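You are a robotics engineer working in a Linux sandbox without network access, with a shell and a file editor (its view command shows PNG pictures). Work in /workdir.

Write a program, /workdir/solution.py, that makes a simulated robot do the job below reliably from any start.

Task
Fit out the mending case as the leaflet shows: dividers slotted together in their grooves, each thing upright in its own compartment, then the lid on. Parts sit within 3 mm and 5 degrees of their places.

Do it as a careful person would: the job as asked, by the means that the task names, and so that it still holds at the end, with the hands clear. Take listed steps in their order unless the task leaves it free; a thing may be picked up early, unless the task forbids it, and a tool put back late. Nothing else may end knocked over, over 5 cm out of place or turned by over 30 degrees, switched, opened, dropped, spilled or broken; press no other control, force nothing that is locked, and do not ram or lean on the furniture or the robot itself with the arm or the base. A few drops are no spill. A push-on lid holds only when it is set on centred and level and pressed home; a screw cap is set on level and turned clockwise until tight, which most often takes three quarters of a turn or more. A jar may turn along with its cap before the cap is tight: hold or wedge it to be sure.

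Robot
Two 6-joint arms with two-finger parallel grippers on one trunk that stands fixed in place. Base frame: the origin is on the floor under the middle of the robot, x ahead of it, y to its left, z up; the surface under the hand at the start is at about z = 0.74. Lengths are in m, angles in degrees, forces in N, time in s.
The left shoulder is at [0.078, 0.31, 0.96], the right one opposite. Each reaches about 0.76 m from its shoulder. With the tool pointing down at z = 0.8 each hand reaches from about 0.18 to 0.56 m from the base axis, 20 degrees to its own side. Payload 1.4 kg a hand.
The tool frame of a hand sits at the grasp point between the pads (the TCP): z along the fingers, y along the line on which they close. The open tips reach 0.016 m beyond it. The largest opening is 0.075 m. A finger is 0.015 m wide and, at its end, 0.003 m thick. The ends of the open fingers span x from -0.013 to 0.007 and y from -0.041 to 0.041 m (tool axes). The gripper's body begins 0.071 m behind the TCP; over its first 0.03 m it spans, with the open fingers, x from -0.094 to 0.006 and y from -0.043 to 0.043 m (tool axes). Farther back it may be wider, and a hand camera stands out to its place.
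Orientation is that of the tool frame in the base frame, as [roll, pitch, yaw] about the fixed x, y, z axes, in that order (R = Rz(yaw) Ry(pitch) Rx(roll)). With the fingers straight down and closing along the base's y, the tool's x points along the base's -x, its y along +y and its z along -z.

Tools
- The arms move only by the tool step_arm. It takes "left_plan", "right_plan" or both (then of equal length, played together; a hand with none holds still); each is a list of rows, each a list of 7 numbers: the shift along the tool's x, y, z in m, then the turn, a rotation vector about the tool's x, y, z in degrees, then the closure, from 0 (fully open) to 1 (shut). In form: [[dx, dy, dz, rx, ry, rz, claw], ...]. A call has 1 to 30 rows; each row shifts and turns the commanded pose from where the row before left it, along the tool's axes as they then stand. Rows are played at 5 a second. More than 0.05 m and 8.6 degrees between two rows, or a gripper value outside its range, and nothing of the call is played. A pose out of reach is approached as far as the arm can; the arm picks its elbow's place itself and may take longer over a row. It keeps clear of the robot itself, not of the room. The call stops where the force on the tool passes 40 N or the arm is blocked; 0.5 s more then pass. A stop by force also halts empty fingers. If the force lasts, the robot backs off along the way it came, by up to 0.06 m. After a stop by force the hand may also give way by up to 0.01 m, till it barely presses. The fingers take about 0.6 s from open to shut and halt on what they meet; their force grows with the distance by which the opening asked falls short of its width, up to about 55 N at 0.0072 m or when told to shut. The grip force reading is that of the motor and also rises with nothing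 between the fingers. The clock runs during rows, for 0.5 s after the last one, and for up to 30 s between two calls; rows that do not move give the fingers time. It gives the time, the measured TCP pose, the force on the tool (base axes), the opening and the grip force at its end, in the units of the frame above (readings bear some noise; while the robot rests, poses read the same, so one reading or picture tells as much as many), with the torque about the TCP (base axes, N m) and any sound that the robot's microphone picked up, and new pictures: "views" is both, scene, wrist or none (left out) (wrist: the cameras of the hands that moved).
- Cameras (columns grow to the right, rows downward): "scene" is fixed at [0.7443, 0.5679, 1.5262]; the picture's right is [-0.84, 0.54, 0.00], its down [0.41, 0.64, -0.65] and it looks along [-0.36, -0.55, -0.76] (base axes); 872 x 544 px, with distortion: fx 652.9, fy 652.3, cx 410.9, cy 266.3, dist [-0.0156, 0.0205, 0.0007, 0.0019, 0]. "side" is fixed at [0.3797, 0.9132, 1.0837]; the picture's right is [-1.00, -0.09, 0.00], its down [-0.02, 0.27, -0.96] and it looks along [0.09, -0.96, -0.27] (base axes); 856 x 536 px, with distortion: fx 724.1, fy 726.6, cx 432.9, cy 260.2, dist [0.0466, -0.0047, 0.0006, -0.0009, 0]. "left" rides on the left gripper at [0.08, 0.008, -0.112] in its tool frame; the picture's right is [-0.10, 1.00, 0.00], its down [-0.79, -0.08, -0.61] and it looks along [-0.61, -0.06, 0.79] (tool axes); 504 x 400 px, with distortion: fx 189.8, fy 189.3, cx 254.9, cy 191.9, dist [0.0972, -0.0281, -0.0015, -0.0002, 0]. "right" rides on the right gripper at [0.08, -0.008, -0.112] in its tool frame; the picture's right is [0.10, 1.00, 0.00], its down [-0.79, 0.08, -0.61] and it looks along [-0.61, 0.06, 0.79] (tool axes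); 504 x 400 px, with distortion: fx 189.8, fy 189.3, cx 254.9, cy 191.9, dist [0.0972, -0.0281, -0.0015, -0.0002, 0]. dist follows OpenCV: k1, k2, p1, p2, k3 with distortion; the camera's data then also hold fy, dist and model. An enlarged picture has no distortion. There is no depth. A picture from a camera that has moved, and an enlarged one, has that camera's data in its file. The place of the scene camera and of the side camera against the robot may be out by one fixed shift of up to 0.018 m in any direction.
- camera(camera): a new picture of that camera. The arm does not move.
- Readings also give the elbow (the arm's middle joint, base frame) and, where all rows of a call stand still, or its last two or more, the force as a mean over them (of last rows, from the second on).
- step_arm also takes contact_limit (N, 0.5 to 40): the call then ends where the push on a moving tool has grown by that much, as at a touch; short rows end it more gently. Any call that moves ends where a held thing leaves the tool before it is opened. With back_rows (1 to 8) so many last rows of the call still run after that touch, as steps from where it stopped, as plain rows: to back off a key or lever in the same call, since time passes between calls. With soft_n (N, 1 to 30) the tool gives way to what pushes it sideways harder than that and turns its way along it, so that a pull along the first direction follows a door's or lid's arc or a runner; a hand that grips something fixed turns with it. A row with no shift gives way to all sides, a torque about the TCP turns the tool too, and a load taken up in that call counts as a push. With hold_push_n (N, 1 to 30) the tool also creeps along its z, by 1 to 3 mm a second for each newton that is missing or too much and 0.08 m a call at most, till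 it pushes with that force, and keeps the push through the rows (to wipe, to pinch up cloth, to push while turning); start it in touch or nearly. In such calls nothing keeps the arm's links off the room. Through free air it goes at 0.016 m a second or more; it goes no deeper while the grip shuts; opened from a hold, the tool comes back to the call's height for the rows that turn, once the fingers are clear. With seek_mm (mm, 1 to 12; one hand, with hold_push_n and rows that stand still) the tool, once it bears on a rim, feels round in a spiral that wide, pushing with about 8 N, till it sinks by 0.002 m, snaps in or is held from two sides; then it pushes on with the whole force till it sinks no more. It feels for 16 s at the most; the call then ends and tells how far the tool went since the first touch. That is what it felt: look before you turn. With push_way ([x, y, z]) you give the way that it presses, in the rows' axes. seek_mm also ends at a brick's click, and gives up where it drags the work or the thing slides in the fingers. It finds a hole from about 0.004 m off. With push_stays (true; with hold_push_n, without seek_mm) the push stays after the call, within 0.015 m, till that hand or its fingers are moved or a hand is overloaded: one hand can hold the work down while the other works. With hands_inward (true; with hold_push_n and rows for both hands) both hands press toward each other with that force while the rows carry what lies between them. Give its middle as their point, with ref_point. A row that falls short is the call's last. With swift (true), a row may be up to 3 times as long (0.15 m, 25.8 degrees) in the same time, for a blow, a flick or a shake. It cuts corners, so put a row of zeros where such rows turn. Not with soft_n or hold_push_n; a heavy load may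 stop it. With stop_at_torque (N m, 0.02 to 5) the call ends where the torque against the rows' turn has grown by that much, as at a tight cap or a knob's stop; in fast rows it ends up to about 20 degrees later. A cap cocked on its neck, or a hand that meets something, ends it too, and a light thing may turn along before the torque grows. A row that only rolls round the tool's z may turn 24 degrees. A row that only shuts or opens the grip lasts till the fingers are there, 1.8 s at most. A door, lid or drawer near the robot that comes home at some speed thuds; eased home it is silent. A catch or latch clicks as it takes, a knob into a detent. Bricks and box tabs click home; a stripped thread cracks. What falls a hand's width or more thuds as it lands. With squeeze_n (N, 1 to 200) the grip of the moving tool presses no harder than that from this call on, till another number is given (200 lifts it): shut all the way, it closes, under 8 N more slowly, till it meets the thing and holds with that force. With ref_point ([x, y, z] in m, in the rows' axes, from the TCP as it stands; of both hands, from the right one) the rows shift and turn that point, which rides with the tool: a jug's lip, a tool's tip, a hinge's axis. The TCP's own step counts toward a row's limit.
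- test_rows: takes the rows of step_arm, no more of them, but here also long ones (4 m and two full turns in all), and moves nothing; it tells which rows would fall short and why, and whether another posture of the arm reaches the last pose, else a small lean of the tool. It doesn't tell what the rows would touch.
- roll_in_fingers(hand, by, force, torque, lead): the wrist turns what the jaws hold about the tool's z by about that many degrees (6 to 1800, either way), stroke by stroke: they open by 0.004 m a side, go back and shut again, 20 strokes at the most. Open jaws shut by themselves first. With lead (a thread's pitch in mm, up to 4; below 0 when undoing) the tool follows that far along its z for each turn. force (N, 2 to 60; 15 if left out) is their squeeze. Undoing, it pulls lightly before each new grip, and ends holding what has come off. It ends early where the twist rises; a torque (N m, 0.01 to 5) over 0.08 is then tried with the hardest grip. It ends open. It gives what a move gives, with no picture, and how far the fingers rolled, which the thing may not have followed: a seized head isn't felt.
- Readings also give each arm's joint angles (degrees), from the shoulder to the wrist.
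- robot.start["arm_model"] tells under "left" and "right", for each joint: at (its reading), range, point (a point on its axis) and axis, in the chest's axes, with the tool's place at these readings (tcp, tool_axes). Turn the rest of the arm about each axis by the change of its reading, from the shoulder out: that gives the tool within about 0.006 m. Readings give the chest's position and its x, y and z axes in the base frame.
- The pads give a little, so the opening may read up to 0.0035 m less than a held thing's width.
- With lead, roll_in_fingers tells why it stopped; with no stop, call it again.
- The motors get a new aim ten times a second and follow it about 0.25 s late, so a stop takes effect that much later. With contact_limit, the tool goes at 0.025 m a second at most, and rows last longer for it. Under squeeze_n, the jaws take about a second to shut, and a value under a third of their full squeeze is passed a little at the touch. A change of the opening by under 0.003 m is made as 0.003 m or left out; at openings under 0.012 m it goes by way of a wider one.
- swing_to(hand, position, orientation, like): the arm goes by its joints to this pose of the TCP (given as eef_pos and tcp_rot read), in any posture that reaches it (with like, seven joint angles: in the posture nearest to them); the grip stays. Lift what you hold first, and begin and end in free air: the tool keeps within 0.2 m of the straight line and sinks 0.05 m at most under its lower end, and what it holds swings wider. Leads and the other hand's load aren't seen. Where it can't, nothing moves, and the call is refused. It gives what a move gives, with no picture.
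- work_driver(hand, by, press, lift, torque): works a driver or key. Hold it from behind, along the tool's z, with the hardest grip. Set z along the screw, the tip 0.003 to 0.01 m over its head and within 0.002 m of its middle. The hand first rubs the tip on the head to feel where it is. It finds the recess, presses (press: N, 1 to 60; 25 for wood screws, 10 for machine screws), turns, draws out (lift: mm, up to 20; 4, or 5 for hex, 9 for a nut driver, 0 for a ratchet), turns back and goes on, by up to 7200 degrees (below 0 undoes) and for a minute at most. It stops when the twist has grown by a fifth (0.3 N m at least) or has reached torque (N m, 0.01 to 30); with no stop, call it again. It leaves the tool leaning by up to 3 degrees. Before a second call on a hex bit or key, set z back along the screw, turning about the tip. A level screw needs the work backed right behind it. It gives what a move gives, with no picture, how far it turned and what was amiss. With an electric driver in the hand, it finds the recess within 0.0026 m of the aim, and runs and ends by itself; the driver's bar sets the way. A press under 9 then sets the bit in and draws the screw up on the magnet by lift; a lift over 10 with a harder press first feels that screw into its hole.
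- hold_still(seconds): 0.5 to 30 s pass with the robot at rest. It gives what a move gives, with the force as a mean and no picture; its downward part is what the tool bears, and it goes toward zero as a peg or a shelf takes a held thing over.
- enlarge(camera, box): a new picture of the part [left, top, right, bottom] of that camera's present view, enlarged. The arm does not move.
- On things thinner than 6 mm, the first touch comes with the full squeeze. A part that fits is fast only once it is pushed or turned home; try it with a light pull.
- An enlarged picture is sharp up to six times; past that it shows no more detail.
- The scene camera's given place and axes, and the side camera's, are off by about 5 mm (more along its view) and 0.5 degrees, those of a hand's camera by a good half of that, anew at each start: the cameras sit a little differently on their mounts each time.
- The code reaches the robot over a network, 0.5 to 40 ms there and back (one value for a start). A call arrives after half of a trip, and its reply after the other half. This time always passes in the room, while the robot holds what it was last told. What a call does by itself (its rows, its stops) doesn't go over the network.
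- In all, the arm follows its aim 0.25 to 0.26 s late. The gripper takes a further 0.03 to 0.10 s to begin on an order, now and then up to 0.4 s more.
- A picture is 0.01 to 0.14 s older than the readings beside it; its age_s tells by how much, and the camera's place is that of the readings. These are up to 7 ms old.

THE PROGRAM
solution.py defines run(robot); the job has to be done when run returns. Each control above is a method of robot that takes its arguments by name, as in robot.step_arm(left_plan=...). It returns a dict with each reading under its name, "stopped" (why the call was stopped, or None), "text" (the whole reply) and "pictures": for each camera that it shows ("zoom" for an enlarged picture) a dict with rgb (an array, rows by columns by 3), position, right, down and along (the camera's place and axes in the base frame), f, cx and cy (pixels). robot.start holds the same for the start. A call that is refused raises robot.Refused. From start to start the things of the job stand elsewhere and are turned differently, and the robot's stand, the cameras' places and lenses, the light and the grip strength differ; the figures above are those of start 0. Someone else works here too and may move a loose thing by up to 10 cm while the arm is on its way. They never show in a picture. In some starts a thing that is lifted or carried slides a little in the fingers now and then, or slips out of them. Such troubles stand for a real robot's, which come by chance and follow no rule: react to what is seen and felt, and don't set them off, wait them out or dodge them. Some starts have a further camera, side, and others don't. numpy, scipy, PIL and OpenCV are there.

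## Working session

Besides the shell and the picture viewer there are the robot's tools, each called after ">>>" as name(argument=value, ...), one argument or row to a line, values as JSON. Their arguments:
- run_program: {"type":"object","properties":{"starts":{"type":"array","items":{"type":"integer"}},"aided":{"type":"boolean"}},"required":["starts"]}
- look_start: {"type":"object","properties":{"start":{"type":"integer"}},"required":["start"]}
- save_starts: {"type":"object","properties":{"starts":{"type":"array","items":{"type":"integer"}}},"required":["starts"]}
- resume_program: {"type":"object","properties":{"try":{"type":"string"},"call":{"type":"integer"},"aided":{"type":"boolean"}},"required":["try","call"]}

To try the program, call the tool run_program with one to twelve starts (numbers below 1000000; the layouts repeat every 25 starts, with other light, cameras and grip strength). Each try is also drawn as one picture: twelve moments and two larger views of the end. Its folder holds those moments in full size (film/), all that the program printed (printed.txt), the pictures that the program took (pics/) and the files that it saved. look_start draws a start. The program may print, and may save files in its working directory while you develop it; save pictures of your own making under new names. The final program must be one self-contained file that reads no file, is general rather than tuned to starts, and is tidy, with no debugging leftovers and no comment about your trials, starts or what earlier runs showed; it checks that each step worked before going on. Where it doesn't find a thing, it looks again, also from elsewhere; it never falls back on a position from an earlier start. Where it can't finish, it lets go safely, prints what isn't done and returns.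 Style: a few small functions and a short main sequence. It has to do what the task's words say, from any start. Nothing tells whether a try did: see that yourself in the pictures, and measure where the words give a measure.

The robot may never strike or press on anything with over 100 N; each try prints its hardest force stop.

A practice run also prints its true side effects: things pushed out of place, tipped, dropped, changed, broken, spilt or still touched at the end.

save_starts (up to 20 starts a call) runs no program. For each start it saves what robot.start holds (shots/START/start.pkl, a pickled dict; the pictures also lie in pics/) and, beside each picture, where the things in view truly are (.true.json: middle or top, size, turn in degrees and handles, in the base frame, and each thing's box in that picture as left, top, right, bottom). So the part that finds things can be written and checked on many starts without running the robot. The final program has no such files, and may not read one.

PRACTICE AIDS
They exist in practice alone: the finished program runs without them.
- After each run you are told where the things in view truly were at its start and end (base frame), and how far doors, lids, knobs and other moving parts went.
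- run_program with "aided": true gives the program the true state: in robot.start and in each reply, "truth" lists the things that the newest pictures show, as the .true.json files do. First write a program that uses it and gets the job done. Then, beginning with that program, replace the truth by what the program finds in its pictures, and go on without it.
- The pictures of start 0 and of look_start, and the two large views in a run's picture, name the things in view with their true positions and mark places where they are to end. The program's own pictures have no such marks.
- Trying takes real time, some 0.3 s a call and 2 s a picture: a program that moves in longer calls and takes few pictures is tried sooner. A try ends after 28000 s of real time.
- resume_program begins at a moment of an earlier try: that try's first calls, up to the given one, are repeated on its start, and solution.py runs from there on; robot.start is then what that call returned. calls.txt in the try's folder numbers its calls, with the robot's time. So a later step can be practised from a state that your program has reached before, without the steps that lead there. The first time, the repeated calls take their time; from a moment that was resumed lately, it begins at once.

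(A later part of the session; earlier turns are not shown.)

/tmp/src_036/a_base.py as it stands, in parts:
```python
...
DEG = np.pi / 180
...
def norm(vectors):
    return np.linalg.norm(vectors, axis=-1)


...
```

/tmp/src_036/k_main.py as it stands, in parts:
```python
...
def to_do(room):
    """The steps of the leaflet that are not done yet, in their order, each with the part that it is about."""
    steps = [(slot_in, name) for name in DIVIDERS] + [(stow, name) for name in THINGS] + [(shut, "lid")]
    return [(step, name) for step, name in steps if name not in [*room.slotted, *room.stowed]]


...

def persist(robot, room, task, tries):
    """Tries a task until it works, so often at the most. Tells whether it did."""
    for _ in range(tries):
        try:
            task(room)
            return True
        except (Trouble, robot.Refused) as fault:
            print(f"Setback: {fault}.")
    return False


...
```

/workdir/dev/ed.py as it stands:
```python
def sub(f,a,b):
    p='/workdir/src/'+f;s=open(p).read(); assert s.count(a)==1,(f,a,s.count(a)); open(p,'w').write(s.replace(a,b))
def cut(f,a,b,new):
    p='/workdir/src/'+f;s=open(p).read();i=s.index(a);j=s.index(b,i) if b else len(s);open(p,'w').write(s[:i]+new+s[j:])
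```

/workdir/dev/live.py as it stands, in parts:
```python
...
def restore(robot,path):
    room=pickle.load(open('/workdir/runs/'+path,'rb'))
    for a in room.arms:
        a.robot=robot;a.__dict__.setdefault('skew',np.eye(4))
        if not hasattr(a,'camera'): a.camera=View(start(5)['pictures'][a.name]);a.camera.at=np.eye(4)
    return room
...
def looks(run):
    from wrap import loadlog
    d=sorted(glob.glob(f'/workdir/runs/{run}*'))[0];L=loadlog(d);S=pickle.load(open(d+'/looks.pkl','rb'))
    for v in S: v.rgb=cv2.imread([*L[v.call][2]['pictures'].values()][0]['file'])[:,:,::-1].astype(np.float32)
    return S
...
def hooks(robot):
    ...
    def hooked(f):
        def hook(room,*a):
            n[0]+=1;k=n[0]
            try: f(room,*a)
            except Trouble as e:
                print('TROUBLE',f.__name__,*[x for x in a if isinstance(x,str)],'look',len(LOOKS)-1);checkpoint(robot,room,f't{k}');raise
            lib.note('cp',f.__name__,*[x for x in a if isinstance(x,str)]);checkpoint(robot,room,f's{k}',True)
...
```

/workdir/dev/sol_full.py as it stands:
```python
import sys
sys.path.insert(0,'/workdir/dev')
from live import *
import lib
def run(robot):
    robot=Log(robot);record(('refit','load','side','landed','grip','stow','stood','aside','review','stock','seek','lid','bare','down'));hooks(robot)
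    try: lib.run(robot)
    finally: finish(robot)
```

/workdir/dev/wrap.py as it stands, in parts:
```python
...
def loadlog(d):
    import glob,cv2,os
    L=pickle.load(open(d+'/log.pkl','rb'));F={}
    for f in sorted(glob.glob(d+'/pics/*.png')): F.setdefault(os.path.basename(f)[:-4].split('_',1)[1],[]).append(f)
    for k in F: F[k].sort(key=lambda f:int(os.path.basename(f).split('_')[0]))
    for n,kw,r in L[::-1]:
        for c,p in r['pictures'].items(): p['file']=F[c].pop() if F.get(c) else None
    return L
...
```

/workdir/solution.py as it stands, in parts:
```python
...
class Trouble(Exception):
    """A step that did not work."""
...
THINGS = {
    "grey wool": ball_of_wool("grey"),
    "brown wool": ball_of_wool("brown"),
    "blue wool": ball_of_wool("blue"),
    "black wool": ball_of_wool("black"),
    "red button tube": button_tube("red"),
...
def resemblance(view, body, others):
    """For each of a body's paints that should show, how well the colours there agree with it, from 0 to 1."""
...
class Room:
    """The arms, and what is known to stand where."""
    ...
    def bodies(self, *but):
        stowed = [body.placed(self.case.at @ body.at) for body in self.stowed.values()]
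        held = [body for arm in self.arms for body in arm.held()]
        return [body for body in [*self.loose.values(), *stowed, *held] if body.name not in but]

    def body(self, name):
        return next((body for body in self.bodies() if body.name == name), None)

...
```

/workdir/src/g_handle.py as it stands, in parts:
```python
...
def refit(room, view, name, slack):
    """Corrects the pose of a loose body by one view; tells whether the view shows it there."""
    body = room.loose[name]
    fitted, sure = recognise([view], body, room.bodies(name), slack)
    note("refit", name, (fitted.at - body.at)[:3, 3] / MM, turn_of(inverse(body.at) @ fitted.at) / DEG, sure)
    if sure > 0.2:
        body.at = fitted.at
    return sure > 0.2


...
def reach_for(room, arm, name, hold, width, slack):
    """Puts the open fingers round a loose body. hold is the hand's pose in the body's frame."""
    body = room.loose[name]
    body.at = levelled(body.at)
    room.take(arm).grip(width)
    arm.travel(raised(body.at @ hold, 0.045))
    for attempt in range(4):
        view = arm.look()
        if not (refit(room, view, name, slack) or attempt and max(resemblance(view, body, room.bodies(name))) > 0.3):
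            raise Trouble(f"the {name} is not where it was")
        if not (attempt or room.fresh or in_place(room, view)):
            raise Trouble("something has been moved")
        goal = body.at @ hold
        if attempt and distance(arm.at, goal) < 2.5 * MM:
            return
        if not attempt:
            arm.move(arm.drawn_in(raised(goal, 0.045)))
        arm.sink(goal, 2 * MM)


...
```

```bash
cd /workdir && dev/py - <<'EOF'
import glob,re,collections,numpy as np
out=[];n=0
for f in glob.glob('/workdir/runs/03[3456]_start*/notes.txt'):
    for l in open(f):
        m=re.match(r'\[(\d+)\] load (.*?) \[(.*?)\] \[(.*?)\] (.*)',l)
        if m:
            d=np.array(m[3].split(),float);t=np.array(m[4].split(),float);n+=1
            if np.linalg.norm(d)>3.5 or np.abs(t).max()>3.5: out.append((f.split('/')[-2],m[1],m[2],d.round(1).tolist(),t.round(1).tolist(),m[5]))
print(n,len(out));[print(*o) for o in sorted(out)[:50]]
from live import *
from wrap import loadlog
L=loadlog('runs/035_start121')
for i in range(736,745): print(i,L[i][0],L[i][2].get('t'),L[i][2].get('left_eef_pos'),L[i][2].get('left_gripper_width'),L[i][2].get('left_grasp_force'),L[i][2].get('left_ft_force'),L[i][2].get('stopped'),[l for l in L[i][2]['text'].split('\n') if 'heard' in l])
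EOF
```

```text
1461 50
033_start111 203 lid [-4.0, 2.3, 0.4] [-0.4, 0.6, 0.4] 0.90
033_start113 173 lid [-0.5, 4.5, 0.1] [4.0, 0.0, 0.2] 0.59
033_start113 176 lid [0.2, 3.6, -1.8] [3.1, 0.6, -0.0] 0.59
033_start113 182 lid [1.2, 2.3, -2.4] [1.8, 0.4, 0.1] 0.63
033_start113 184 lid [1.3, 5.4, -0.3] [2.4, 0.2, 0.6] 0.63
033_start113 185 lid [6.6, 7.1, -0.5] [1.9, -1.3, -0.4] 0.61
033_start115 172 lid [-5.5, -1.8, -1.7] [-0.5, -0.2, -0.1] 0.71
034_start110 196 lid [-3.6, -1.0, 0.6] [-0.3, 0.5, 0.0] 0.94
034_start112 191 lid [-9.4, 0.6, -1.0] [0.9, 0.6, 0.4] 0.79
034_start117 210 lid [-5.1, -1.3, -0.6] [-0.3, 0.2, 0.0] 0.90
034_start118 200 lid [-3.6, -0.7, -0.0] [0.1, 0.9, 0.2] 0.76
034_start118 202 lid [-2.3, 3.0, -1.6] [1.0, 0.5, -1.7] 0.70
034_start118 203 lid [2.9, -4.0, 2.1] [-0.7, -0.4, 1.2] 0.77
034_start119 188 lid [-8.9, 1.8, -0.0] [0.0, 0.4, 0.5] 0.95
034_start120 160 lid [-1.9, -4.8, -1.0] [0.5, 0.6, 0.5] 0.64
034_start120 196 lid [-2.2, -4.4, -1.1] [0.7, 0.6, 0.4] 0.65
035_start100 196 lid [-3.2, 1.6, 1.0] [-0.1, 0.9, 0.3] 0.95
035_start100 197 lid [0.8, -1.1, -5.4] [-0.6, -0.6, 0.1] 0.78
035_start100 86 third short divider [2.1, -0.2, -3.6] [-0.0, -0.5, 0.1] 0.71
035_start102 180 lid [-5.2, 2.2, 0.5] [0.5, 0.0, 0.2] 0.96
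035_start104 209 lid [-3.4, 1.8, 0.9] [0.8, 0.3, 0.7] 0.94
035_start109 185 lid [-1.6, 2.8, 3.0] [0.8, 0.2, 0.5] 0.89
035_start109 81 third short divider [3.0, -0.1, -2.1] [-0.0, -0.5, 0.0] 0.79
035_start114 195 lid [-6.5, -3.5, -0.4] [-0.0, 0.1, 0.5] 0.95
035_start121 162 lid [4.9, 4.6, -4.8] [-0.3, 0.3, 0.3] 0.68
035_start121 164 lid [-3.7, -3.1, 1.3] [-0.4, -0.4, -0.9] 0.70
035_start121 171 lid [-2.5, -2.1, 1.8] [-0.5, -0.2, -0.4] 0.74
035_start121 176 lid [-3.1, -2.5, 2.0] [-0.8, -0.5, -0.9] 0.74
035_start121 211 lid [3.1, 3.6, -6.5] [0.8, 0.9, 1.4] 0.73
035_start121 212 lid [-2.6, -1.4, 1.9] [-0.5, -0.9, -1.0] 0.74
035_start121 287 lid [0.8, 0.6, -5.4] [0.9, 0.1, 0.3] 0.26
035_start121 288 lid [-1.4, 0.1, -4.9] [-0.0, 0.8, 0.1] 0.58
035_start121 289 lid [-0.3, -0.8, -7.3] [-0.0, -4.3, -0.0] 0.92
035_start121 292 lid [4.0, 4.3, -3.0] [0.8, 0.5, 0.8] 0.79
035_start121 296 lid [-2.6, -2.9, 1.8] [-0.6, -0.3, -0.8] 0.77
035_start121 340 lid [6.0, 7.8, -3.8] [1.5, -0.1, 0.5] 0.69
035_start121 343 lid [-0.3, -0.1, -4.7] [0.2, 0.1, 0.4] 0.76
035_start121 347 lid [3.0, 2.8, -1.7] [0.7, 0.7, 1.4] 0.77
035_start121 388 lid [5.8, 4.8, -4.3] [0.3, 0.3, 0.3] 0.68
035_start121 396 lid [-3.2, 0.2, -2.4] [-0.3, -0.1, -0.4] 0.71
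035_start121 407 lid [-2.6, -1.9, 1.9] [-0.5, -0.3, -0.4] 0.71
035_start121 72 third short divider [3.1, 0.0, -2.6] [-0.0, -0.3, -0.0] 0.82
035_start124 179 lid [-3.7, -0.0, -0.5] [-1.0, 0.6, 0.2] 0.92
036_start103 36 thimble [3.9, 0.0, 2.2] [0.0, -0.3, -0.0] 0.83
036_start105 162 lid [-3.4, 1.0, 0.3] [-0.3, 0.9, 0.6] 0.84
036_start105 73 third short divider [2.1, -0.2, -2.8] [-0.0, -1.0, 0.1] 0.78
036_start108 174 lid [-3.8, 0.4, -1.0] [-0.2, 0.3, 0.3] 0.86
036_start113 198 lid [-4.6, 0.5, -0.1] [-0.2, 0.5, 0.2] 0.93
036_start121 115 needle case [3.2, 0.2, 2.2] [0.1, -1.8, 0.0] 0.54
036_start121 160 lid [-3.4, -0.0, -1.3] [0.3, 0.2, 0.3] 0.86
736 step_arm 1485.1 [0.5629, 0.2973, 0.8084] 0.0357 0.1 [-1.0, 0.4, 0.1] None []
737 camera None None None None None None []
738 step_arm 1486.4 [0.5629, 0.2968, 0.8082] 0.0157 58.1 [-1.6, 0.5, 0.7] None []
739 step_arm 1488.1 [0.5564, 0.2961, 0.8233] 0.0157 57.7 [-5.7, 1.3, -3.2] None []
740 step_arm 1493.6 [0.5566, 0.2967, 0.8238] 0.0157 58.5 [0.4, 0.2, -2.6] None []
741 enlarge None None None None None None []
742 step_arm 1497.1 [0.5371, 0.1685, 0.8826] 0.0 44.5 [-1.1, 0.7, -0.4] stopped in row 9 (left hand): the held thing left the tool; the commanded pose is now the measured one []
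743 step_arm 1498.2 [0.537, 0.1692, 0.8827] 0.0199 0.1 [0.3, 0.1, 0.6] None []
744 step_arm 1503.8 [0.537, 0.1692, 0.8827] 0.0199 0.1 [1.1, -1.7, 0.4] None []
```

```bash
cd /workdir && python3 - <<'EOF'
import sys; sys.path.insert(0,'dev')
from ed import *
sub('g_handle.py','''    if sure > 0.2:
        body.at = fitted.at
    return sure > 0.2
''','''    if sure > 0.3:
        body.at = fitted.at
    return sure > 0.3
''')
sub('g_handle.py','''        if not (refit(room, view, name, slack) or attempt and max(resemblance(view, body, room.bodies(name))) > 0.3):
            raise Trouble(f"the {name} is not where it was")
''','''        shaded = attempt and name in THINGS  # between the fingers only a thing's colour may show, not its outline
        if not (refit(room, view, name, slack) or shaded and max(resemblance(view, body, room.bodies(name))) > 0.3):
            raise Trouble(f"the {name} is not where it was")
''')
cut('k_main.py','def persist(',None,'''def persist(room, task, tries):
    """Tries a task until it works, so often at the most. Tells whether it did."""
    for _ in range(tries):
        try:
            task(room)
            return True
        except Exception as fault:  # whatever went wrong, the hands must still let go and get clear
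            print(f"Setback: {fault}.")
    return False


def run(robot):
    room = Room(robot)
    if persist(room, fit_out, 7):
        persist(room, check_lid, 1)
    if not persist(room, withdraw, 3):
        print("The hands could not be taken clear.")
    if to_do(room):
        print("Not in place: " + ", ".join(name for _, name in to_do(room)) + ".")
''')
EOF
python3 - <<'EOF'
p='/workdir/dev/live.py';s=open(p).read()
s=s.replace("except Trouble as e:\n","except Exception as e:\n                if not isinstance(e,Trouble): print(traceback.format_exc())\n")
open(p,'w').write(s)
EOF
cp dev/sol_full.py solution.py; dev/py -c "
import sys; sys.path.insert(0,'/workdir/dev')
import live; print('ok')"
```

```text
ok
```

>>> run_program(
  starts=[312,313,314,315,316,317,318,319,320,321,322,323],
  aided=true,
)

```text
start 312: the simulator could not run this start; take another

start 313: the program ran to its end; ended at 1286 s after 614 calls; force stops 0; side effects: none; picture: runs/040_start313/film.png
truly, at the start (base frame, m): mending case middle [0.565, 0.018, 0.754], turned -84.0 degrees; long divider middle [0.505, -0.174, 0.757], turned 166.0 degrees; long divider middle [0.488, -0.242, 0.757], turned 166.0 degrees; short divider middle [0.513, -0.14, 0.757], turned 166.0 degrees; short divider middle [0.497, -0.208, 0.757], turned 166.0 degrees; short divider middle [0.48, -0.276, 0.757], turned 166.0 degrees; grey darning wool middle [0.392, -0.027, 0.761], turned 49.0 degrees; brown darning wool middle [0.321, 0.101, 0.761], turned -21.0 degrees; blue darning wool middle [0.342, -0.103, 0.761], turned 112.0 degrees; black darning wool middle [0.354, -0.276, 0.761], turned -14.0 degrees; red button tube middle [0.399, 0.176,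 0.762], turned 121.0 degrees; white button tube middle [0.338, 0.344, 0.762], turned 11.0 degrees; green button tube middle [0.408, -0.334, 0.762], turned 34.0 degrees; purple needle case middle [0.425, 0.062, 0.763], turned 80.0 degrees; orange pin pot middle [0.37, 0.062, 0.758], turned 87.0 degrees; yellow beeswax block middle [0.36, 0.285, 0.757], turned 62.0 degrees
truly, at the end (base frame, m): mending case middle [0.521, -0.001, 0.754], turned -93.0 degrees; long divider middle [0.543, -0.002, 0.757], turned -93.0 degrees; long divider middle [0.499, 0.0, 0.757], turned -93.0 degrees; short divider middle [0.521, 0.0, 0.757], turned 177.0 degrees; short divider middle [0.524, 0.048, 0.757], turned 177.0 degrees; short divider middle [0.519, -0.049, 0.757], turned 177.0 degrees; grey darning wool middle [0.569, 0.068, 0.767], turned 79.0 degrees; brown darning wool middle [0.566, 0.021, 0.767], turned -45.0 degrees; blue darning wool middle [0.565, -0.026, 0.767], turned 93.0 degrees; black darning wool middle [0.561, -0.075, 0.767], turned 5.0 degrees; red button tube middle [0.524, 0.071, 0.768], turned 102.0 degrees; white button tube middle [0.522, 0.023, 0.768], turned -30.0 degrees; green button tube middle [0.518, -0.024, 0.768], turned 71.0 degrees; purple needle case middle [0.516, -0.072, 0.769], turned 47.0 degrees; orange pin pot middle [0.482, 0.074, 0.764], turned 108.0 degrees; yellow beeswax block middle [0.48, 0.025, 0.763], turned 54.0 degrees
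TROUBLE stow grey wool look 99
checkpoint t8 call 276 cpu 75 real 687
Setback: the grey wool is not where it was.
calls 615 looks 204 cpu 265 real 2479

start 314: the program ran to its end; ended at 1205 s after 582 calls; force stops 0; side effects: none; picture: runs/040_start314/film.png
truly, at the start (base frame, m): mending case middle [0.609, 0.179, 0.754], turned -100.0 degrees; long divider middle [0.644, -0.018, 0.757], turned -166.0 degrees; long divider middle [0.661, -0.086, 0.757], turned -166.0 degrees; short divider middle [0.635, 0.016, 0.757], turned -166.0 degrees; short divider middle [0.652, -0.052, 0.757], turned -166.0 degrees; short divider middle [0.67, -0.12, 0.757], turned -166.0 degrees; grey darning wool middle [0.43, 0.084, 0.761], turned -95.0 degrees; brown darning wool middle [0.369, 0.419, 0.761], turned -112.0 degrees; blue darning wool middle [0.382, 0.28, 0.761], turned 7.0 degrees; black darning wool middle [0.388, 0.137, 0.761], turned -30.0 degrees; red button tube middle [0.413, -0.023, 0.762], turned -127.0 degrees; white button tube middle [0.444, 0.157, 0.762], turned 84.0 degrees; green button tube middle [0.405, -0.13, 0.762], turned 21.0 degrees; purple needle case middle [0.374, 0.034, 0.763], turned -110.0 degrees; orange pin pot middle [0.464, 0.401, 0.758], turned 150.0 degrees; yellow beeswax block middle [0.444, 0.244, 0.757], turned 108.0 degrees
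truly, at the end (base frame, m): mending case middle [0.441, 0.143, 0.754], turned -79.0 degrees; long divider middle [0.462, 0.147, 0.757], turned -79.0 degrees; long divider middle [0.419, 0.138, 0.757], turned -79.0 degrees; short divider middle [0.441, 0.143, 0.757], turned -169.0 degrees; short divider middle [0.431, 0.19, 0.757], turned -169.0 degrees; short divider middle [0.45, 0.096, 0.757], turned -169.0 degrees; grey darning wool middle [0.47, 0.223, 0.767], turned -76.0 degrees; brown darning wool middle [0.478, 0.175, 0.767], turned -162.0 degrees; blue darning wool middle [0.488, 0.129, 0.767], turned -12.0 degrees; black darning wool middle [0.498, 0.08, 0.767], turned -42.0 degrees; red button tube middle [0.426, 0.214, 0.768], turned -97.0 degrees; white button tube middle [0.437, 0.166, 0.768], turned 109.0 degrees; green button tube middle [0.444, 0.12, 0.768], turned 44.0 degrees; purple needle case middle [0.453, 0.073, 0.769], turned -125.0 degrees; orange pin pot middle [0.383, 0.205, 0.764], turned 130.0 degrees; yellow beeswax block middle [0.392, 0.158, 0.763], turned 81.0 degrees
calls 583 looks 191 cpu 256 real 2426

start 315: the program ran to its end; ended at 1170 s after 565 calls; force stops 0; side effects: none; picture: runs/040_start315/film.png
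truly, at the start (base frame, m): mending case middle [0.602, 0.024, 0.754], turned -96.0 degrees; long divider middle [0.592, -0.179, 0.757], turned 176.0 degrees; long divider middle [0.587, -0.249, 0.757], turned 176.0 degrees; short divider middle [0.594, -0.144, 0.757], turned 176.0 degrees; short divider middle [0.589, -0.214, 0.757], turned 176.0 degrees; short divider middle [0.584, -0.284, 0.757], turned 176.0 degrees; grey darning wool middle [0.473, -0.118, 0.761], turned 147.0 degrees; brown darning wool middle [0.407, 0.152, 0.761], turned -152.0 degrees; blue darning wool middle [0.471, 0.018, 0.761], turned 118.0 degrees; black darning wool middle [0.385, -0.287, 0.761], turned 134.0 degrees; red button tube middle [0.412, 0.361, 0.762], turned -45.0 degrees; white button tube middle [0.445, 0.232, 0.762], turned 146.0 degrees; green button tube middle [0.522, -0.391, 0.762], turned 84.0 degrees; purple needle case middle [0.37, -0.122, 0.763], turned 96.0 degrees; orange pin pot middle [0.362, -0.038, 0.758], turned -161.0 degrees; yellow beeswax block middle [0.539, 0.383, 0.757], turned 31.0 degrees
truly, at the end (base frame, m): mending case middle [0.509, 0.026, 0.754], turned -94.0 degrees; long divider middle [0.532, 0.024, 0.757], turned -94.0 degrees; long divider middle [0.488, 0.027, 0.757], turned -94.0 degrees; short divider middle [0.51, 0.026, 0.757], turned 176.0 degrees; short divider middle [0.513, 0.074, 0.757], turned 176.0 degrees; short divider middle [0.506, -0.022, 0.757], turned 176.0 degrees; grey darning wool middle [0.56, 0.094, 0.767], turned 146.0 degrees; brown darning wool middle [0.554, 0.047, 0.767], turned -156.0 degrees; blue darning wool middle [0.551, -0.002, 0.767], turned 94.0 degrees; black darning wool middle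 [0.549, -0.05, 0.767], turned 158.0 degrees; red button tube middle [0.514, 0.098, 0.768], turned -79.0 degrees; white button tube middle [0.511, 0.049, 0.768], turned 139.0 degrees; green button tube middle [0.507, 0.003, 0.768], turned 130.0 degrees; purple needle case middle [0.505, -0.046, 0.769], turned 82.0 degrees; orange pin pot middle [0.472, 0.1, 0.764], turned -139.0 degrees; pink chalk shaker middle [0.463, 0.006, 0.766], turned 150.0 degrees
TROUBLE draw_case look 21
checkpoint t2 call 59 cpu 41 real 270
Setback: the thimble is not where it was.
calls 566 looks 188 cpu 263 real 2410

start 316: the program ran to its end; ended at 1165 s after 594 calls; force stops 0; side effects: none; picture: runs/040_start316/film.png
truly, at the start (base frame, m): mending case middle [0.514, 0.182, 0.754], turned -86.0 degrees; long divider middle [0.519, -0.005, 0.757], turned -178.0 degrees; long divider middle [0.522, -0.075, 0.757], turned -178.0 degrees; short divider middle [0.518, 0.03, 0.757], turned -178.0 degrees; short divider middle [0.521, -0.04, 0.757], turned -178.0 degrees; short divider middle [0.524, -0.11, 0.757], turned -178.0 degrees; grey darning wool middle [0.308, 0.308, 0.761], turned -95.0 degrees; brown darning wool middle [0.272, 0.182, 0.761], turned -100.0 degrees; blue darning wool middle [0.383, -0.025, 0.761], turned -2.0 degrees; black darning wool middle [0.265, -0.16, 0.761], turned -130.0 degrees; red button tube middle [0.338, 0.167, 0.762], turned -100.0 degrees; white button tube middle [0.252, 0.049, 0.762], turned 55.0 degrees; green button tube middle [0.279, -0.052, 0.762], turned 167.0 degrees; purple needle case middle [0.261, 0.112, 0.763], turned 8.0 degrees; orange pin pot middle [0.39, 0.18, 0.758], turned -115.0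 degrees; yellow beeswax block middle [0.325, 0.504, 0.757], turned -94.0 degrees
truly, at the end (base frame, m): mending case middle [0.415, 0.152, 0.754], turned -77.0 degrees; long divider middle [0.436, 0.157, 0.757], turned -77.0 degrees; long divider middle [0.393, 0.147, 0.757], turned -77.0 degrees; short divider middle [0.415, 0.152, 0.757], turned -167.0 degrees; short divider middle [0.404, 0.199, 0.757], turned -167.0 degrees; short divider middle [0.426, 0.106, 0.757], turned -167.0 degrees; grey darning wool middle [0.442, 0.232, 0.767], turned -145.0 degrees; brown darning wool middle [0.453, 0.186, 0.767], turned -61.0 degrees; blue darning wool middle [0.464, 0.139, 0.767], turned 14.0 degrees; black darning wool middle [0.474, 0.092, 0.767], turned -161.0 degrees; red button tube middle [0.399, 0.222, 0.768], turned -74.0 degrees; white button tube middle [0.411, 0.176, 0.768], turned 55.0 degrees; green button tube middle [0.42, 0.13, 0.768], turned 146.0 degrees; purple needle case middle [0.432, 0.082, 0.769], turned -11.0 degrees; orange pin pot middle [0.355, 0.213, 0.764], turned -112.0 degrees; yellow beeswax block middle [0.367, 0.167, 0.763], turned 176.0 degrees
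calls 595 looks 200 cpu 256 real 2458

start 317: the program ran to its end; ended at 1189 s after 585 calls; force stops 0; side effects: none; picture: runs/040_start317/film.png
truly, at the start (base frame, m): mending case middle [0.528, 0.029, 0.754], turned -89.0 degrees; long divider middle [0.535, -0.159, 0.757], turned 170.0 degrees; long divider middle [0.522, -0.228, 0.757], turned 170.0 degrees; short divider middle [0.541, -0.124, 0.757], turned 170.0 degrees; short divider middle [0.529, -0.193, 0.757], turned 170.0 degrees; short divider middle [0.516, -0.262, 0.757], turned 170.0 degrees; grey darning wool middle [0.354, 0.356, 0.761], turned 57.0 degrees; brown darning wool middle [0.408, 0.264, 0.761], turned 71.0 degrees; blue darning wool middle [0.401, -0.094, 0.761], turned -103.0 degrees; black darning wool middle [0.313, -0.02, 0.761], turned 165.0 degrees; red button tube middle [0.317, -0.247, 0.762], turned -111.0 degrees; white button tube middle [0.395, 0.183, 0.762], turned -165.0 degrees; green button tube middle [0.694, -0.293, 0.762], turned -28.0 degrees; purple needle case middle [0.366, -0.166, 0.763], turned 94.0 degrees; orange pin pot middle [0.399, 0.097, 0.758], turned 114.0 degrees; yellow beeswax block middle [0.304, 0.171, 0.757], turned 174.0 degrees
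truly, at the end (base frame, m): mending case middle [0.526, 0.029, 0.754], turned -89.0 degrees; long divider middle [0.549, 0.029, 0.757], turned -89.0 degrees; long divider middle [0.505, 0.028, 0.757], turned -89.0 degrees; short divider middle [0.527, 0.029, 0.757], turned -179.0 degrees; short divider middle [0.526, 0.077, 0.757], turned -179.0 degrees; short divider middle [0.528, -0.019, 0.757], turned -179.0 degrees; grey darning wool middle [0.57, 0.101, 0.767], turned 14.0 degrees; brown darning wool middle [0.569, 0.054, 0.767], turned 40.0 degrees; blue darning wool middle [0.571, 0.005, 0.767], turned -90.0 degrees; black darning wool middle [0.573, -0.044, 0.767], turned 142.0 degrees; red button tube middle [0.526, 0.101, 0.768], turned -80.0 degrees; white button tube middle [0.527, 0.052, 0.768], turned -149.0 degrees; green button tube middle [0.527, 0.004, 0.768], turned 16.0 degrees; purple needle case middle [0.528, -0.043, 0.769], turned 86.0 degrees; orange pin pot middle [0.481, 0.1, 0.764], turned 131.0 degrees; yellow beeswax block middle [0.481, 0.051, 0.763], turned 139.0 degrees
TROUBLE stow blue wool look 102
checkpoint t10 call 291 cpu 77 real 669
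Setback: the blue wool does not come down in its place.
calls 586 looks 201 cpu 263 real 2460

start 318: the program ran to its end; ended at 1110 s after 536 calls; force stops 0; side effects: none; picture: runs/040_start318/film.png
truly, at the start (base frame, m): mending case middle [0.5, 0.029, 0.754], turned -91.0 degrees; long divider middle [0.543, -0.162, 0.757], turned -176.0 degrees; long divider middle [0.548, -0.232, 0.757], turned -176.0 degrees; short divider middle [0.541, -0.127, 0.757], turned -176.0 degrees; short divider middle [0.546, -0.197, 0.757], turned -176.0 degrees; short divider middle [0.551, -0.267, 0.757], turned -176.0 degrees; grey darning wool middle [0.311, 0.359, 0.761], turned 25.0 degrees; brown darning wool middle [0.276, 0.201, 0.761], turned -161.0 degrees; blue darning wool middle [0.32, -0.257, 0.761], turned 124.0 degrees; black darning wool middle [0.385, 0.142, 0.761], turned 106.0 degrees; red button tube middle [0.256, -0.106, 0.762], turned -55.0 degrees; white button tube middle [0.352, 0.204, 0.762], turned 26.0 degrees; green button tube middle [0.386, -0.225, 0.762], turned 104.0 degrees; purple needle case middle [0.289, 0.076, 0.763], turned -26.0 degrees; orange pin pot middle [0.294, 0.135, 0.758], turned -32.0 degrees; yellow beeswax block middle [0.349, 0.273, 0.757], turned -139.0 degrees
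truly, at the end (base frame, m): mending case middle [0.5, 0.03, 0.754], turned -91.0 degrees; long divider middle [0.522, 0.029, 0.757], turned -91.0 degrees; long divider middle [0.478, 0.03, 0.757], turned -91.0 degrees; short divider middle [0.5, 0.03, 0.757], turned 179.0 degrees; short divider middle [0.501, 0.078, 0.757], turned 179.0 degrees; short divider middle [0.499, -0.018, 0.757], turned 179.0 degrees; grey darning wool middle [0.546, 0.099, 0.767], turned -47.0 degrees; brown darning wool middle [0.544, 0.053, 0.767], turned -115.0 degrees; blue darning wool middle [0.542, 0.005, 0.767], turned 111.0 degrees; black darning wool middle [0.542, -0.043, 0.767], turned 91.0 degrees; red button tube middle [0.501, 0.101, 0.768], turned -15.0 degrees; white button tube middle [0.502, 0.054, 0.768], turned 27.0 degrees; green button tube middle [0.5, 0.006, 0.768], turned 115.0 degrees; purple needle case middle [0.499, -0.042, 0.769], turned -67.0 degrees; orange pin pot middle [0.458, 0.103, 0.764], turned 13.0 degrees; yellow beeswax block middle [0.457, 0.055, 0.763], turned -129.0 degrees
TROUBLE shut lid look 157
checkpoint t21 call 455 cpu 139 real 1087
Setback: the fingers missed the lid.
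calls 537 looks 190 cpu 269 real 2359

start 319: the program ran to its end; ended at 1046 s after 531 calls; force stops 0; side effects: none; picture: runs/040_start319/film.png
truly, at the start (base frame, m): mending case middle [0.651, 0.034, 0.754], turned -87.0 degrees; long divider middle [0.693, -0.173, 0.757], turned -169.0 degrees; long divider middle [0.706, -0.241, 0.757], turned -169.0 degrees; short divider middle [0.686, -0.138, 0.757], turned -169.0 degrees; short divider middle [0.699, -0.207, 0.757], turned -169.0 degrees; short divider middle [0.712, -0.276, 0.757], turned -169.0 degrees; grey darning wool middle [0.464, 0.035, 0.761], turned 152.0 degrees; brown darning wool middle [0.492, 0.294, 0.761], turned -17.0 degrees; blue darning wool middle [0.508, 0.1, 0.761], turned -14.0 degrees; black darning wool middle [0.453, -0.084, 0.761], turned -176.0 degrees; red button tube middle [0.372, 0.013, 0.762], turned -134.0 degrees; white button tube middle [0.458, 0.219, 0.762], turned 19.0 degrees; green button tube middle [0.426, -0.316, 0.762], turned 3.0 degrees; purple needle case middle [0.43, -0.217, 0.763], turned -94.0 degrees; orange pin pot middle [0.405, 0.088, 0.758], turned 158.0 degrees; yellow beeswax block middle [0.47, 0.363, 0.757], turned -42.0 degrees
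truly, at the end (base frame, m): mending case middle [0.515, 0.02, 0.754], turned -96.0 degrees; long divider middle [0.537, 0.018, 0.757], turned -95.0 degrees; long divider middle [0.493, 0.023, 0.757], turned -96.0 degrees; short divider middle [0.515, 0.021, 0.757], turned 174.0 degrees; short divider middle [0.52, 0.068, 0.757], turned 174.0 degrees; short divider middle [0.51, -0.027, 0.757], turned 174.0 degrees; grey darning wool middle [0.566, 0.089, 0.767], turned 162.0 degrees; brown darning wool middle [0.561, 0.041, 0.767], turned -44.0 degrees; blue darning wool middle [0.556, -0.008, 0.767], turned -34.0 degrees; black darning wool middle [0.552, -0.054, 0.767], turned -167.0 degrees; red button tube middle [0.523, 0.093, 0.768], turned -116.0 degrees; white button tube middle [0.518, 0.045, 0.768], turned 13.0 degrees; green button tube middle [0.512, -0.002, 0.768], turned 53.0 degrees; purple needle case middle [0.507, -0.052, 0.769], turned -89.0 degrees; orange pin pot middle [0.478, 0.096, 0.764], turned 164.0 degrees; yellow beeswax block middle [0.474, 0.049, 0.763], turned -70.0 degrees
calls 532 looks 173 cpu 234 real 2263

start 320: the program ran to its end; ended at 1031 s after 520 calls; force stops 0; side effects: none; picture: runs/040_start320/film.png
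truly, at the start (base frame, m): mending case middle [0.505, 0.084, 0.754], turned -93.0 degrees; long divider middle [0.495, -0.112, 0.757], turned -180.0 degrees; long divider middle [0.495, -0.182, 0.757], turned -180.0 degrees; short divider middle [0.495, -0.077, 0.757], turned -180.0 degrees; short divider middle [0.495, -0.147, 0.757], turned -180.0 degrees; short divider middle [0.495, -0.217, 0.757], turned -180.0 degrees; grey darning wool middle [0.4, 0.315, 0.761], turned -103.0 degrees; brown darning wool middle [0.38, 0.024, 0.761], turned 44.0 degrees; blue darning wool middle [0.455, -0.278, 0.761], turned -116.0 degrees; black darning wool middle [0.321, -0.218, 0.761], turned 10.0 degrees; red button tube middle [0.387, 0.204, 0.762], turned -162.0 degrees; white button tube middle [0.268, 0.35, 0.762], turned -155.0 degrees; green button tube middle [0.259, -0.111, 0.762], turned -66.0 degrees; purple needle case middle [0.32, -0.058, 0.763], turned -109.0 degrees; orange pin pot middle [0.379, 0.383, 0.758], turned 48.0 degrees; yellow beeswax block middle [0.321, 0.251, 0.757], turned 131.0 degrees
truly, at the end (base frame, m): mending case middle [0.496, 0.072, 0.754], turned -93.0 degrees; long divider middle [0.518, 0.071, 0.757], turned -93.0 degrees; long divider middle [0.474, 0.074, 0.757], turned -93.0 degrees; short divider middle [0.496, 0.072, 0.757], turned 177.0 degrees; short divider middle [0.498, 0.121, 0.757], turned 177.0 degrees; short divider middle [0.493, 0.024, 0.757], turned 177.0 degrees; grey darning wool middle [0.544, 0.141, 0.767], turned -123.0 degrees; brown darning wool middle [0.54, 0.094, 0.767], turned 70.0 degrees; blue darning wool middle [0.539, 0.048, 0.767], turned -82.0 degrees; black darning wool middle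 [0.535, -0.002, 0.767], turned 29.0 degrees; red button tube middle [0.499, 0.144, 0.768], turned -165.0 degrees; white button tube middle [0.498, 0.096, 0.768], turned 132.0 degrees; green button tube middle [0.494, 0.049, 0.768], turned -21.0 degrees; purple needle case middle [0.491, 0.001, 0.769], turned -141.0 degrees; orange pin pot middle [0.456, 0.146, 0.764], turned 13.0 degrees; yellow beeswax block middle [0.452, 0.099, 0.763], turned 150.0 degrees
calls 521 looks 174 cpu 236 real 2220

start 321: the program ran to its end; ended at 1099 s after 390 calls; force stops 0; side effects: none; picture: runs/040_start321/film.png
truly, at the start (base frame, m): mending case middle [0.565, 0.09, 0.754], turned -8.0 degrees; long divider middle [0.581, -0.1, 0.757], turned -170.0 degrees; long divider middle [0.593, -0.169, 0.757], turned -170.0 degrees; short divider middle [0.575, -0.066, 0.757], turned -170.0 degrees; short divider middle [0.587, -0.135, 0.757], turned -170.0 degrees; short divider middle [0.6, -0.203, 0.757], turned -170.0 degrees; grey darning wool middle [0.394, 0.349, 0.761], turned -174.0 degrees; brown darning wool middle [0.387, 0.015, 0.761], turned -148.0 degrees; blue darning wool middle [0.387, -0.245, 0.761], turned -11.0 degrees; black darning wool middle [0.323, -0.079, 0.761], turned -108.0 degrees; red button tube middle [0.326, 0.356, 0.762], turned 166.0 degrees; white button tube middle [0.341, 0.307, 0.762], turned 74.0 degrees; green button tube middle [0.379, 0.077, 0.762], turned -20.0 degrees; purple needle case middle [0.451, -0.184, 0.763], turned 44.0 degrees; orange pin pot middle [0.396, 0.145, 0.758], turned 120.0 degrees; yellow beeswax block middle [0.314, 0.17, 0.757], turned -93.0 degrees
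truly, at the end (base frame, m): mending case middle [0.524, 0.109, 0.754], turned -7.0 degrees; long divider middle [0.581, -0.1, 0.757], turned -170.0 degrees; long divider middle [0.593, -0.169, 0.757], turned -170.0 degrees; short divider middle [0.575, -0.066, 0.757], turned -170.0 degrees; short divider middle [0.587, -0.135, 0.757], turned -170.0 degrees; short divider middle [0.6, -0.203, 0.757], turned -170.0 degrees; grey darning wool middle [0.394, 0.349, 0.761], turned -174.0 degrees; brown darning wool middle [0.387, 0.015, 0.761], turned -148.0 degrees; blue darning wool middle [0.387, -0.245, 0.761], turned -11.0 degrees; black darning wool middle [0.323, -0.079, 0.761], turned -108.0 degrees; red button tube middle [0.326, 0.356, 0.762], turned 166.0 degrees; white button tube middle [0.341, 0.307, 0.762], turned 74.0 degrees; green button tube middle [0.379, 0.077, 0.762], turned -20.0 degrees; purple needle case middle [0.451, -0.184, 0.763], turned 44.0 degrees; orange pin pot middle [0.396, 0.145, 0.758], turned 120.0 degrees; yellow beeswax block middle [0.314, 0.17, 0.757], turned -93.0 degrees
TROUBLE draw_case look 26
checkpoint t2 call 67 cpu 65 real 309
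Setback: the brown wool is not where it was.
TROUBLE take_stock look 48
checkpoint t4 call 124 cpu 93 real 427
Setback: the thimble was not found.
TROUBLE take_stock look 72
checkpoint t6 call 188 cpu 117 real 581
Setback: the thimble was not found.
TROUBLE take_stock look 94
checkpoint t8 call 244 cpu 137 real 719
Setback: the thimble was not found.
TROUBLE draw_case look 109
checkpoint t11 call 287 cpu 164 real 862
Setback: the brown wool is not where it was.
TROUBLE draw_case look 123
checkpoint t14 call 329 cpu 193 real 1001
Setback: the brown wool is not where it was.
TROUBLE take_stock look 146
checkpoint t16 call 388 cpu 300 real 2147
Setback: the thimble was not found.
Not in place: first long divider, second long divider, first short divider, second short divider, third short divider, grey wool, brown wool, blue wool, black wool, red button tube, white button tube, green button tube, needle case, pin pot, wax, chalk, stand, thimble, lid.
calls 391 looks 147 cpu 300 real 2153

start 322: the program ran to its end; ended at 1196 s after 560 calls; force stops 0; side effects: none; picture: runs/040_start322/film.png
truly, at the start (base frame, m): mending case middle [0.52, 0.184, 0.754], turned 6.0 degrees; long divider middle [0.57, -0.023, 0.757], turned 180.0 degrees; long divider middle [0.569, -0.093, 0.757], turned 180.0 degrees; short divider middle [0.57, 0.012, 0.757], turned 180.0 degrees; short divider middle [0.57, -0.058, 0.757], turned 180.0 degrees; short divider middle [0.569, -0.128, 0.757], turned 180.0 degrees; grey darning wool middle [0.334, 0.317, 0.761], turned 160.0 degrees; brown darning wool middle [0.406, 0.561, 0.761], turned -22.0 degrees; blue darning wool middle [0.313, -0.03, 0.761], turned 9.0 degrees; black darning wool middle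 [0.419, -0.152, 0.761], turned 165.0 degrees; red button tube middle [0.431, -0.013, 0.762], turned 121.0 degrees; white button tube middle [0.395, 0.43, 0.762], turned -64.0 degrees; green button tube middle [0.639, -0.214, 0.762], turned -150.0 degrees; purple needle case middle [0.318, 0.072, 0.763], turned 81.0 degrees; orange pin pot middle [0.367, 0.029, 0.758], turned -173.0 degrees; yellow beeswax block middle [0.403, 0.314, 0.757], turned 139.0 degrees
truly, at the end (base frame, m): mending case middle [0.412, 0.147, 0.754], turned 6.0 degrees; long divider middle [0.409, 0.17, 0.757], turned -174.0 degrees; long divider middle [0.414, 0.126, 0.757], turned -174.0 degrees; short divider middle [0.412, 0.147, 0.757], turned -84.0 degrees; short divider middle [0.364, 0.142, 0.757], turned -84.0 degrees; short divider middle [0.46, 0.153, 0.757], turned -84.0 degrees; grey darning wool middle [0.336, 0.184, 0.767], turned 98.0 degrees; brown darning wool middle [0.384, 0.188, 0.767], turned -77.0 degrees; blue darning wool middle [0.431, 0.193, 0.767], turned 45.0 degrees; black darning wool middle [0.479, 0.199, 0.767], turned -156.0 degrees; red button tube middle [0.34, 0.14, 0.768], turned 153.0 degrees; white button tube middle [0.387, 0.145, 0.768], turned -86.0 degrees; green button tube middle [0.436, 0.151, 0.768], turned -94.0 degrees; purple needle case middle [0.485, 0.156, 0.769], turned 118.0 degrees; orange pin pot middle [0.345, 0.097, 0.764], turned -155.0 degrees; yellow beeswax block middle [0.393, 0.102, 0.763], turned 82.0 degrees
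TROUBLE draw_case look 21
checkpoint t2 call 57 cpu 43 real 274
Setback: the stand is not where it was.
calls 561 looks 181 cpu 248 real 2394

start 323: the program ran to its end; ended at 1064 s after 544 calls; force stops 0; side effects: none; picture: runs/040_start323/film.png
truly, at the start (base frame, m): mending case middle [0.525, 0.03, 0.754], turned -95.0 degrees; long divider middle [0.518, -0.168, 0.757], turned 174.0 degrees; long divider middle [0.51, -0.237, 0.757], turned 174.0 degrees; short divider middle [0.522, -0.133, 0.757], turned 174.0 degrees; short divider middle [0.514, -0.202, 0.757], turned 174.0 degrees; short divider middle [0.506, -0.272, 0.757], turned 174.0 degrees; grey darning wool middle [0.324, 0.153, 0.761], turned 159.0 degrees; brown darning wool middle [0.282, 0.327, 0.761], turned 129.0 degrees; blue darning wool middle [0.268, 0.102, 0.761], turned 138.0 degrees; black darning wool middle [0.32, -0.258, 0.761], turned 133.0 degrees; red button tube middle [0.263, -0.002, 0.762], turned 172.0 degrees; white button tube middle [0.322, 0.204, 0.762], turned -87.0 degrees; green button tube middle [0.32, -0.331, 0.762], turned 100.0 degrees; purple needle case middle [0.392, 0.099, 0.763], turned 168.0 degrees; orange pin pot middle [0.366, -0.147, 0.758], turned 8.0 degrees; yellow beeswax block middle [0.347, -0.019, 0.757], turned -49.0 degrees
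truly, at the end (base frame, m): mending case middle [0.506, 0.019, 0.754], turned -94.0 degrees; long divider middle [0.529, 0.018, 0.757], turned -94.0 degrees; long divider middle [0.485, 0.021, 0.757], turned -94.0 degrees; short divider middle [0.506, 0.019, 0.757], turned 176.0 degrees; short divider middle [0.51, 0.067, 0.757], turned 176.0 degrees; short divider middle [0.503, -0.028, 0.757], turned 176.0 degrees; grey darning wool middle [0.555, 0.087, 0.767], turned -172.0 degrees; brown darning wool middle [0.551, 0.041, 0.767], turned 47.0 degrees; blue darning wool middle [0.549, -0.009, 0.767], turned 162.0 degrees; black darning wool middle [0.546, -0.055, 0.767], turned 127.0 degrees; red button tube middle [0.512, 0.09, 0.768], turned -144.0 degrees; white button tube middle [0.508, 0.044, 0.768], turned -115.0 degrees; green button tube middle [0.504, -0.005, 0.768], turned 165.0 degrees; purple needle case middle [0.501, -0.052, 0.769], turned 134.0 degrees; orange pin pot middle [0.469, 0.093, 0.764], turned 37.0 degrees; yellow beeswax block middle [0.465, 0.047, 0.763], turned -53.0 degrees
calls 545 looks 179 cpu 237 real 2328
```

```bash
cd /workdir; head -60 runs/040_start321/notes.txt | sed 's/  */ /g' | cut -c1-130; dev/py - <<'EOF'
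from live import *
r=restore(None,'040_start321/room_s1.pkl')
for a in r.arms: print(a.name,a.white,a.offsets/DEG)
S=looks('040_start321')
ims=[cv2.resize(v.rgb[:,:,::-1].astype(np.uint8),(378,300),interpolation=cv2.INTER_AREA) for v in [*S[0:5],*S[9:14]]]
cv2.imwrite('view/m.png',np.vstack([np.hstack(ims[:5]),np.hstack(ims[5:])]))
EOF
```

```text
[17] seek lid 0 0.68 [0.566 0.291 0.74 ]
[17] seek rack 0 0.49 [ 0.603 -0.177 0.74 ]
[17] seek grey wool 0 0.65 [0.403 0.337 0.74 ]
[17] seek brown wool 0 0.23 [0.382 0.012 0.74 ]
[18] seek brown wool 1 0.51 [0.385 0.007 0.74 ]
[18] seek blue wool 0 0.20 [ 0.387 -0.28 0.74 ]
[19] seek blue wool 1 0.31 [ 0.388 -0.276 0.74 ]
[19] seek black wool 0 0.27 [ 0.339 -0.098 0.74 ]
[20] seek black wool 1 0.48 [ 0.339 -0.097 0.74 ]
[20] seek red button tube 0 0.53 [0.335 0.348 0.74 ]
[20] seek white button tube 0 0.47 [0.345 0.299 0.74 ]
[20] seek green button tube 0 0.45 [0.38 0.072 0.74 ]
[20] seek needle case 0 0.41 [ 0.464 -0.212 0.74 ]
[20] seek pin pot 0 0.13 [0.425 0.131 0.74 ]
[21] seek pin pot 1 0.13 [0.399 0.136 0.74 ]
[22] seek pin pot 2 0.29 [0.399 0.136 0.74 ]
[23] seek pin pot 3 0.40 [0.399 0.135 0.74 ]
[23] seek wax 0 0.37 [0.348 0.148 0.74 ]
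[23] seek chalk 0 0.33 [ 0.404 -0.149 0.74 ]
[23] seek stand 0 0.53 [0.363 0.236 0.74 ]
[23] seek thimble 0 0.16 [0.337 0.01 0.74 ]
[24] seek thimble 1 0.24 [0.335 0.003 0.74 ]
[25] seek thimble 2 0.38 [0.337 0.004 0.74 ]
[25] cp survey
[25] cp s1 call 62 cpu 59 real 290
[25] aside brown wool [0.33 0.095 0.74 ] 0.03 right
[26] refit brown wool [-0.5 -4.6 -0.4] [ 0. -0. -0.] 0.01
[26] checkpoint t2 call 67 cpu 65 real 309
[26] cp back_off
[26] cp s3 call 68 cpu 65 real 310
[34] stock case [-6.5 4.8 -0. ] 0.26
[34] seek case 0 0.41 [0.523 0.093 0.74 ]
[34] stock lid [-3.4 -1.1 -0. ] 0.62
[34] stock rack [1.1 0.9 0. ] 0.51
[34] stock grey wool [-0.774 -0.657 -0. ] 0.85
[34] stock brown wool [-8. -3.6 -0. ] 0.27
[34] seek brown wool 0 0.27 [0.377 0.004 0.74 ]
[35] seek brown wool 1 0.57 [0.383 0.004 0.74 ]
[35] stock blue wool [ 0.6 -1.5 0. ] 0.24
[35] seek blue wool 0 0.24 [ 0.388 -0.278 0.74 ]
[36] seek blue wool 1 0.32 [ 0.389 -0.276 0.74 ]
[36] stock black wool [0.9 1.6 0. ] 0.26
[36] seek black wool 0 0.24 [ 0.34 -0.095 0.74 ]
[37] seek black wool 1 0.50 [ 0.339 -0.095 0.74 ]
[37] stock red button tube [-0.473 -0.39 -0. ] 0.67
[37] stock white button tube [-0.486 -0.453 -0. ] 0.68
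[37] stock green button tube [-6.7 -6.6 0. ] 0.29
[37] seek green button tube 0 0.41 [0.37 0.065 0.74 ]
[37] stock needle case [-2.2 -2.1 -0. ] 0.60
[37] stock pin pot [-3.2 -2.3 -0. ] 0.28
[37] seek pin pot 0 0.36 [0.393 0.133 0.74 ]
[37] stock wax [-4.9 2.2 -0. ] 0.17
[37] seek wax 0 0.30 [0.311 0.164 0.74 ]
[37] stock chalk [0.112 0.033 0. ] 0.34
[37] stock stand [-0.596 -0.609 -0. ] 0.60
[37] stock thimble [-5.3 3.1 0. ] 0.02
[37] seek thimble 0 0.15 [0.415 0.506 0.74 ]
[38] seek thimble 1 0.10 [0.413 0.504 0.74 ]
[39] seek thimble 2 0.10 [0.411 0.505 0.74 ]
[40] seek thimble 3 0.09 [0.412 0.505 0.74 ]
left [227.26 227.84 216.66] [-1.15 -0.26 -0.24 -1.36  1.76  3.43]
right [203.43 194.15 187.8 ] [-2.42  1.36 -1.43  1.75  3.79 -4.82]
```

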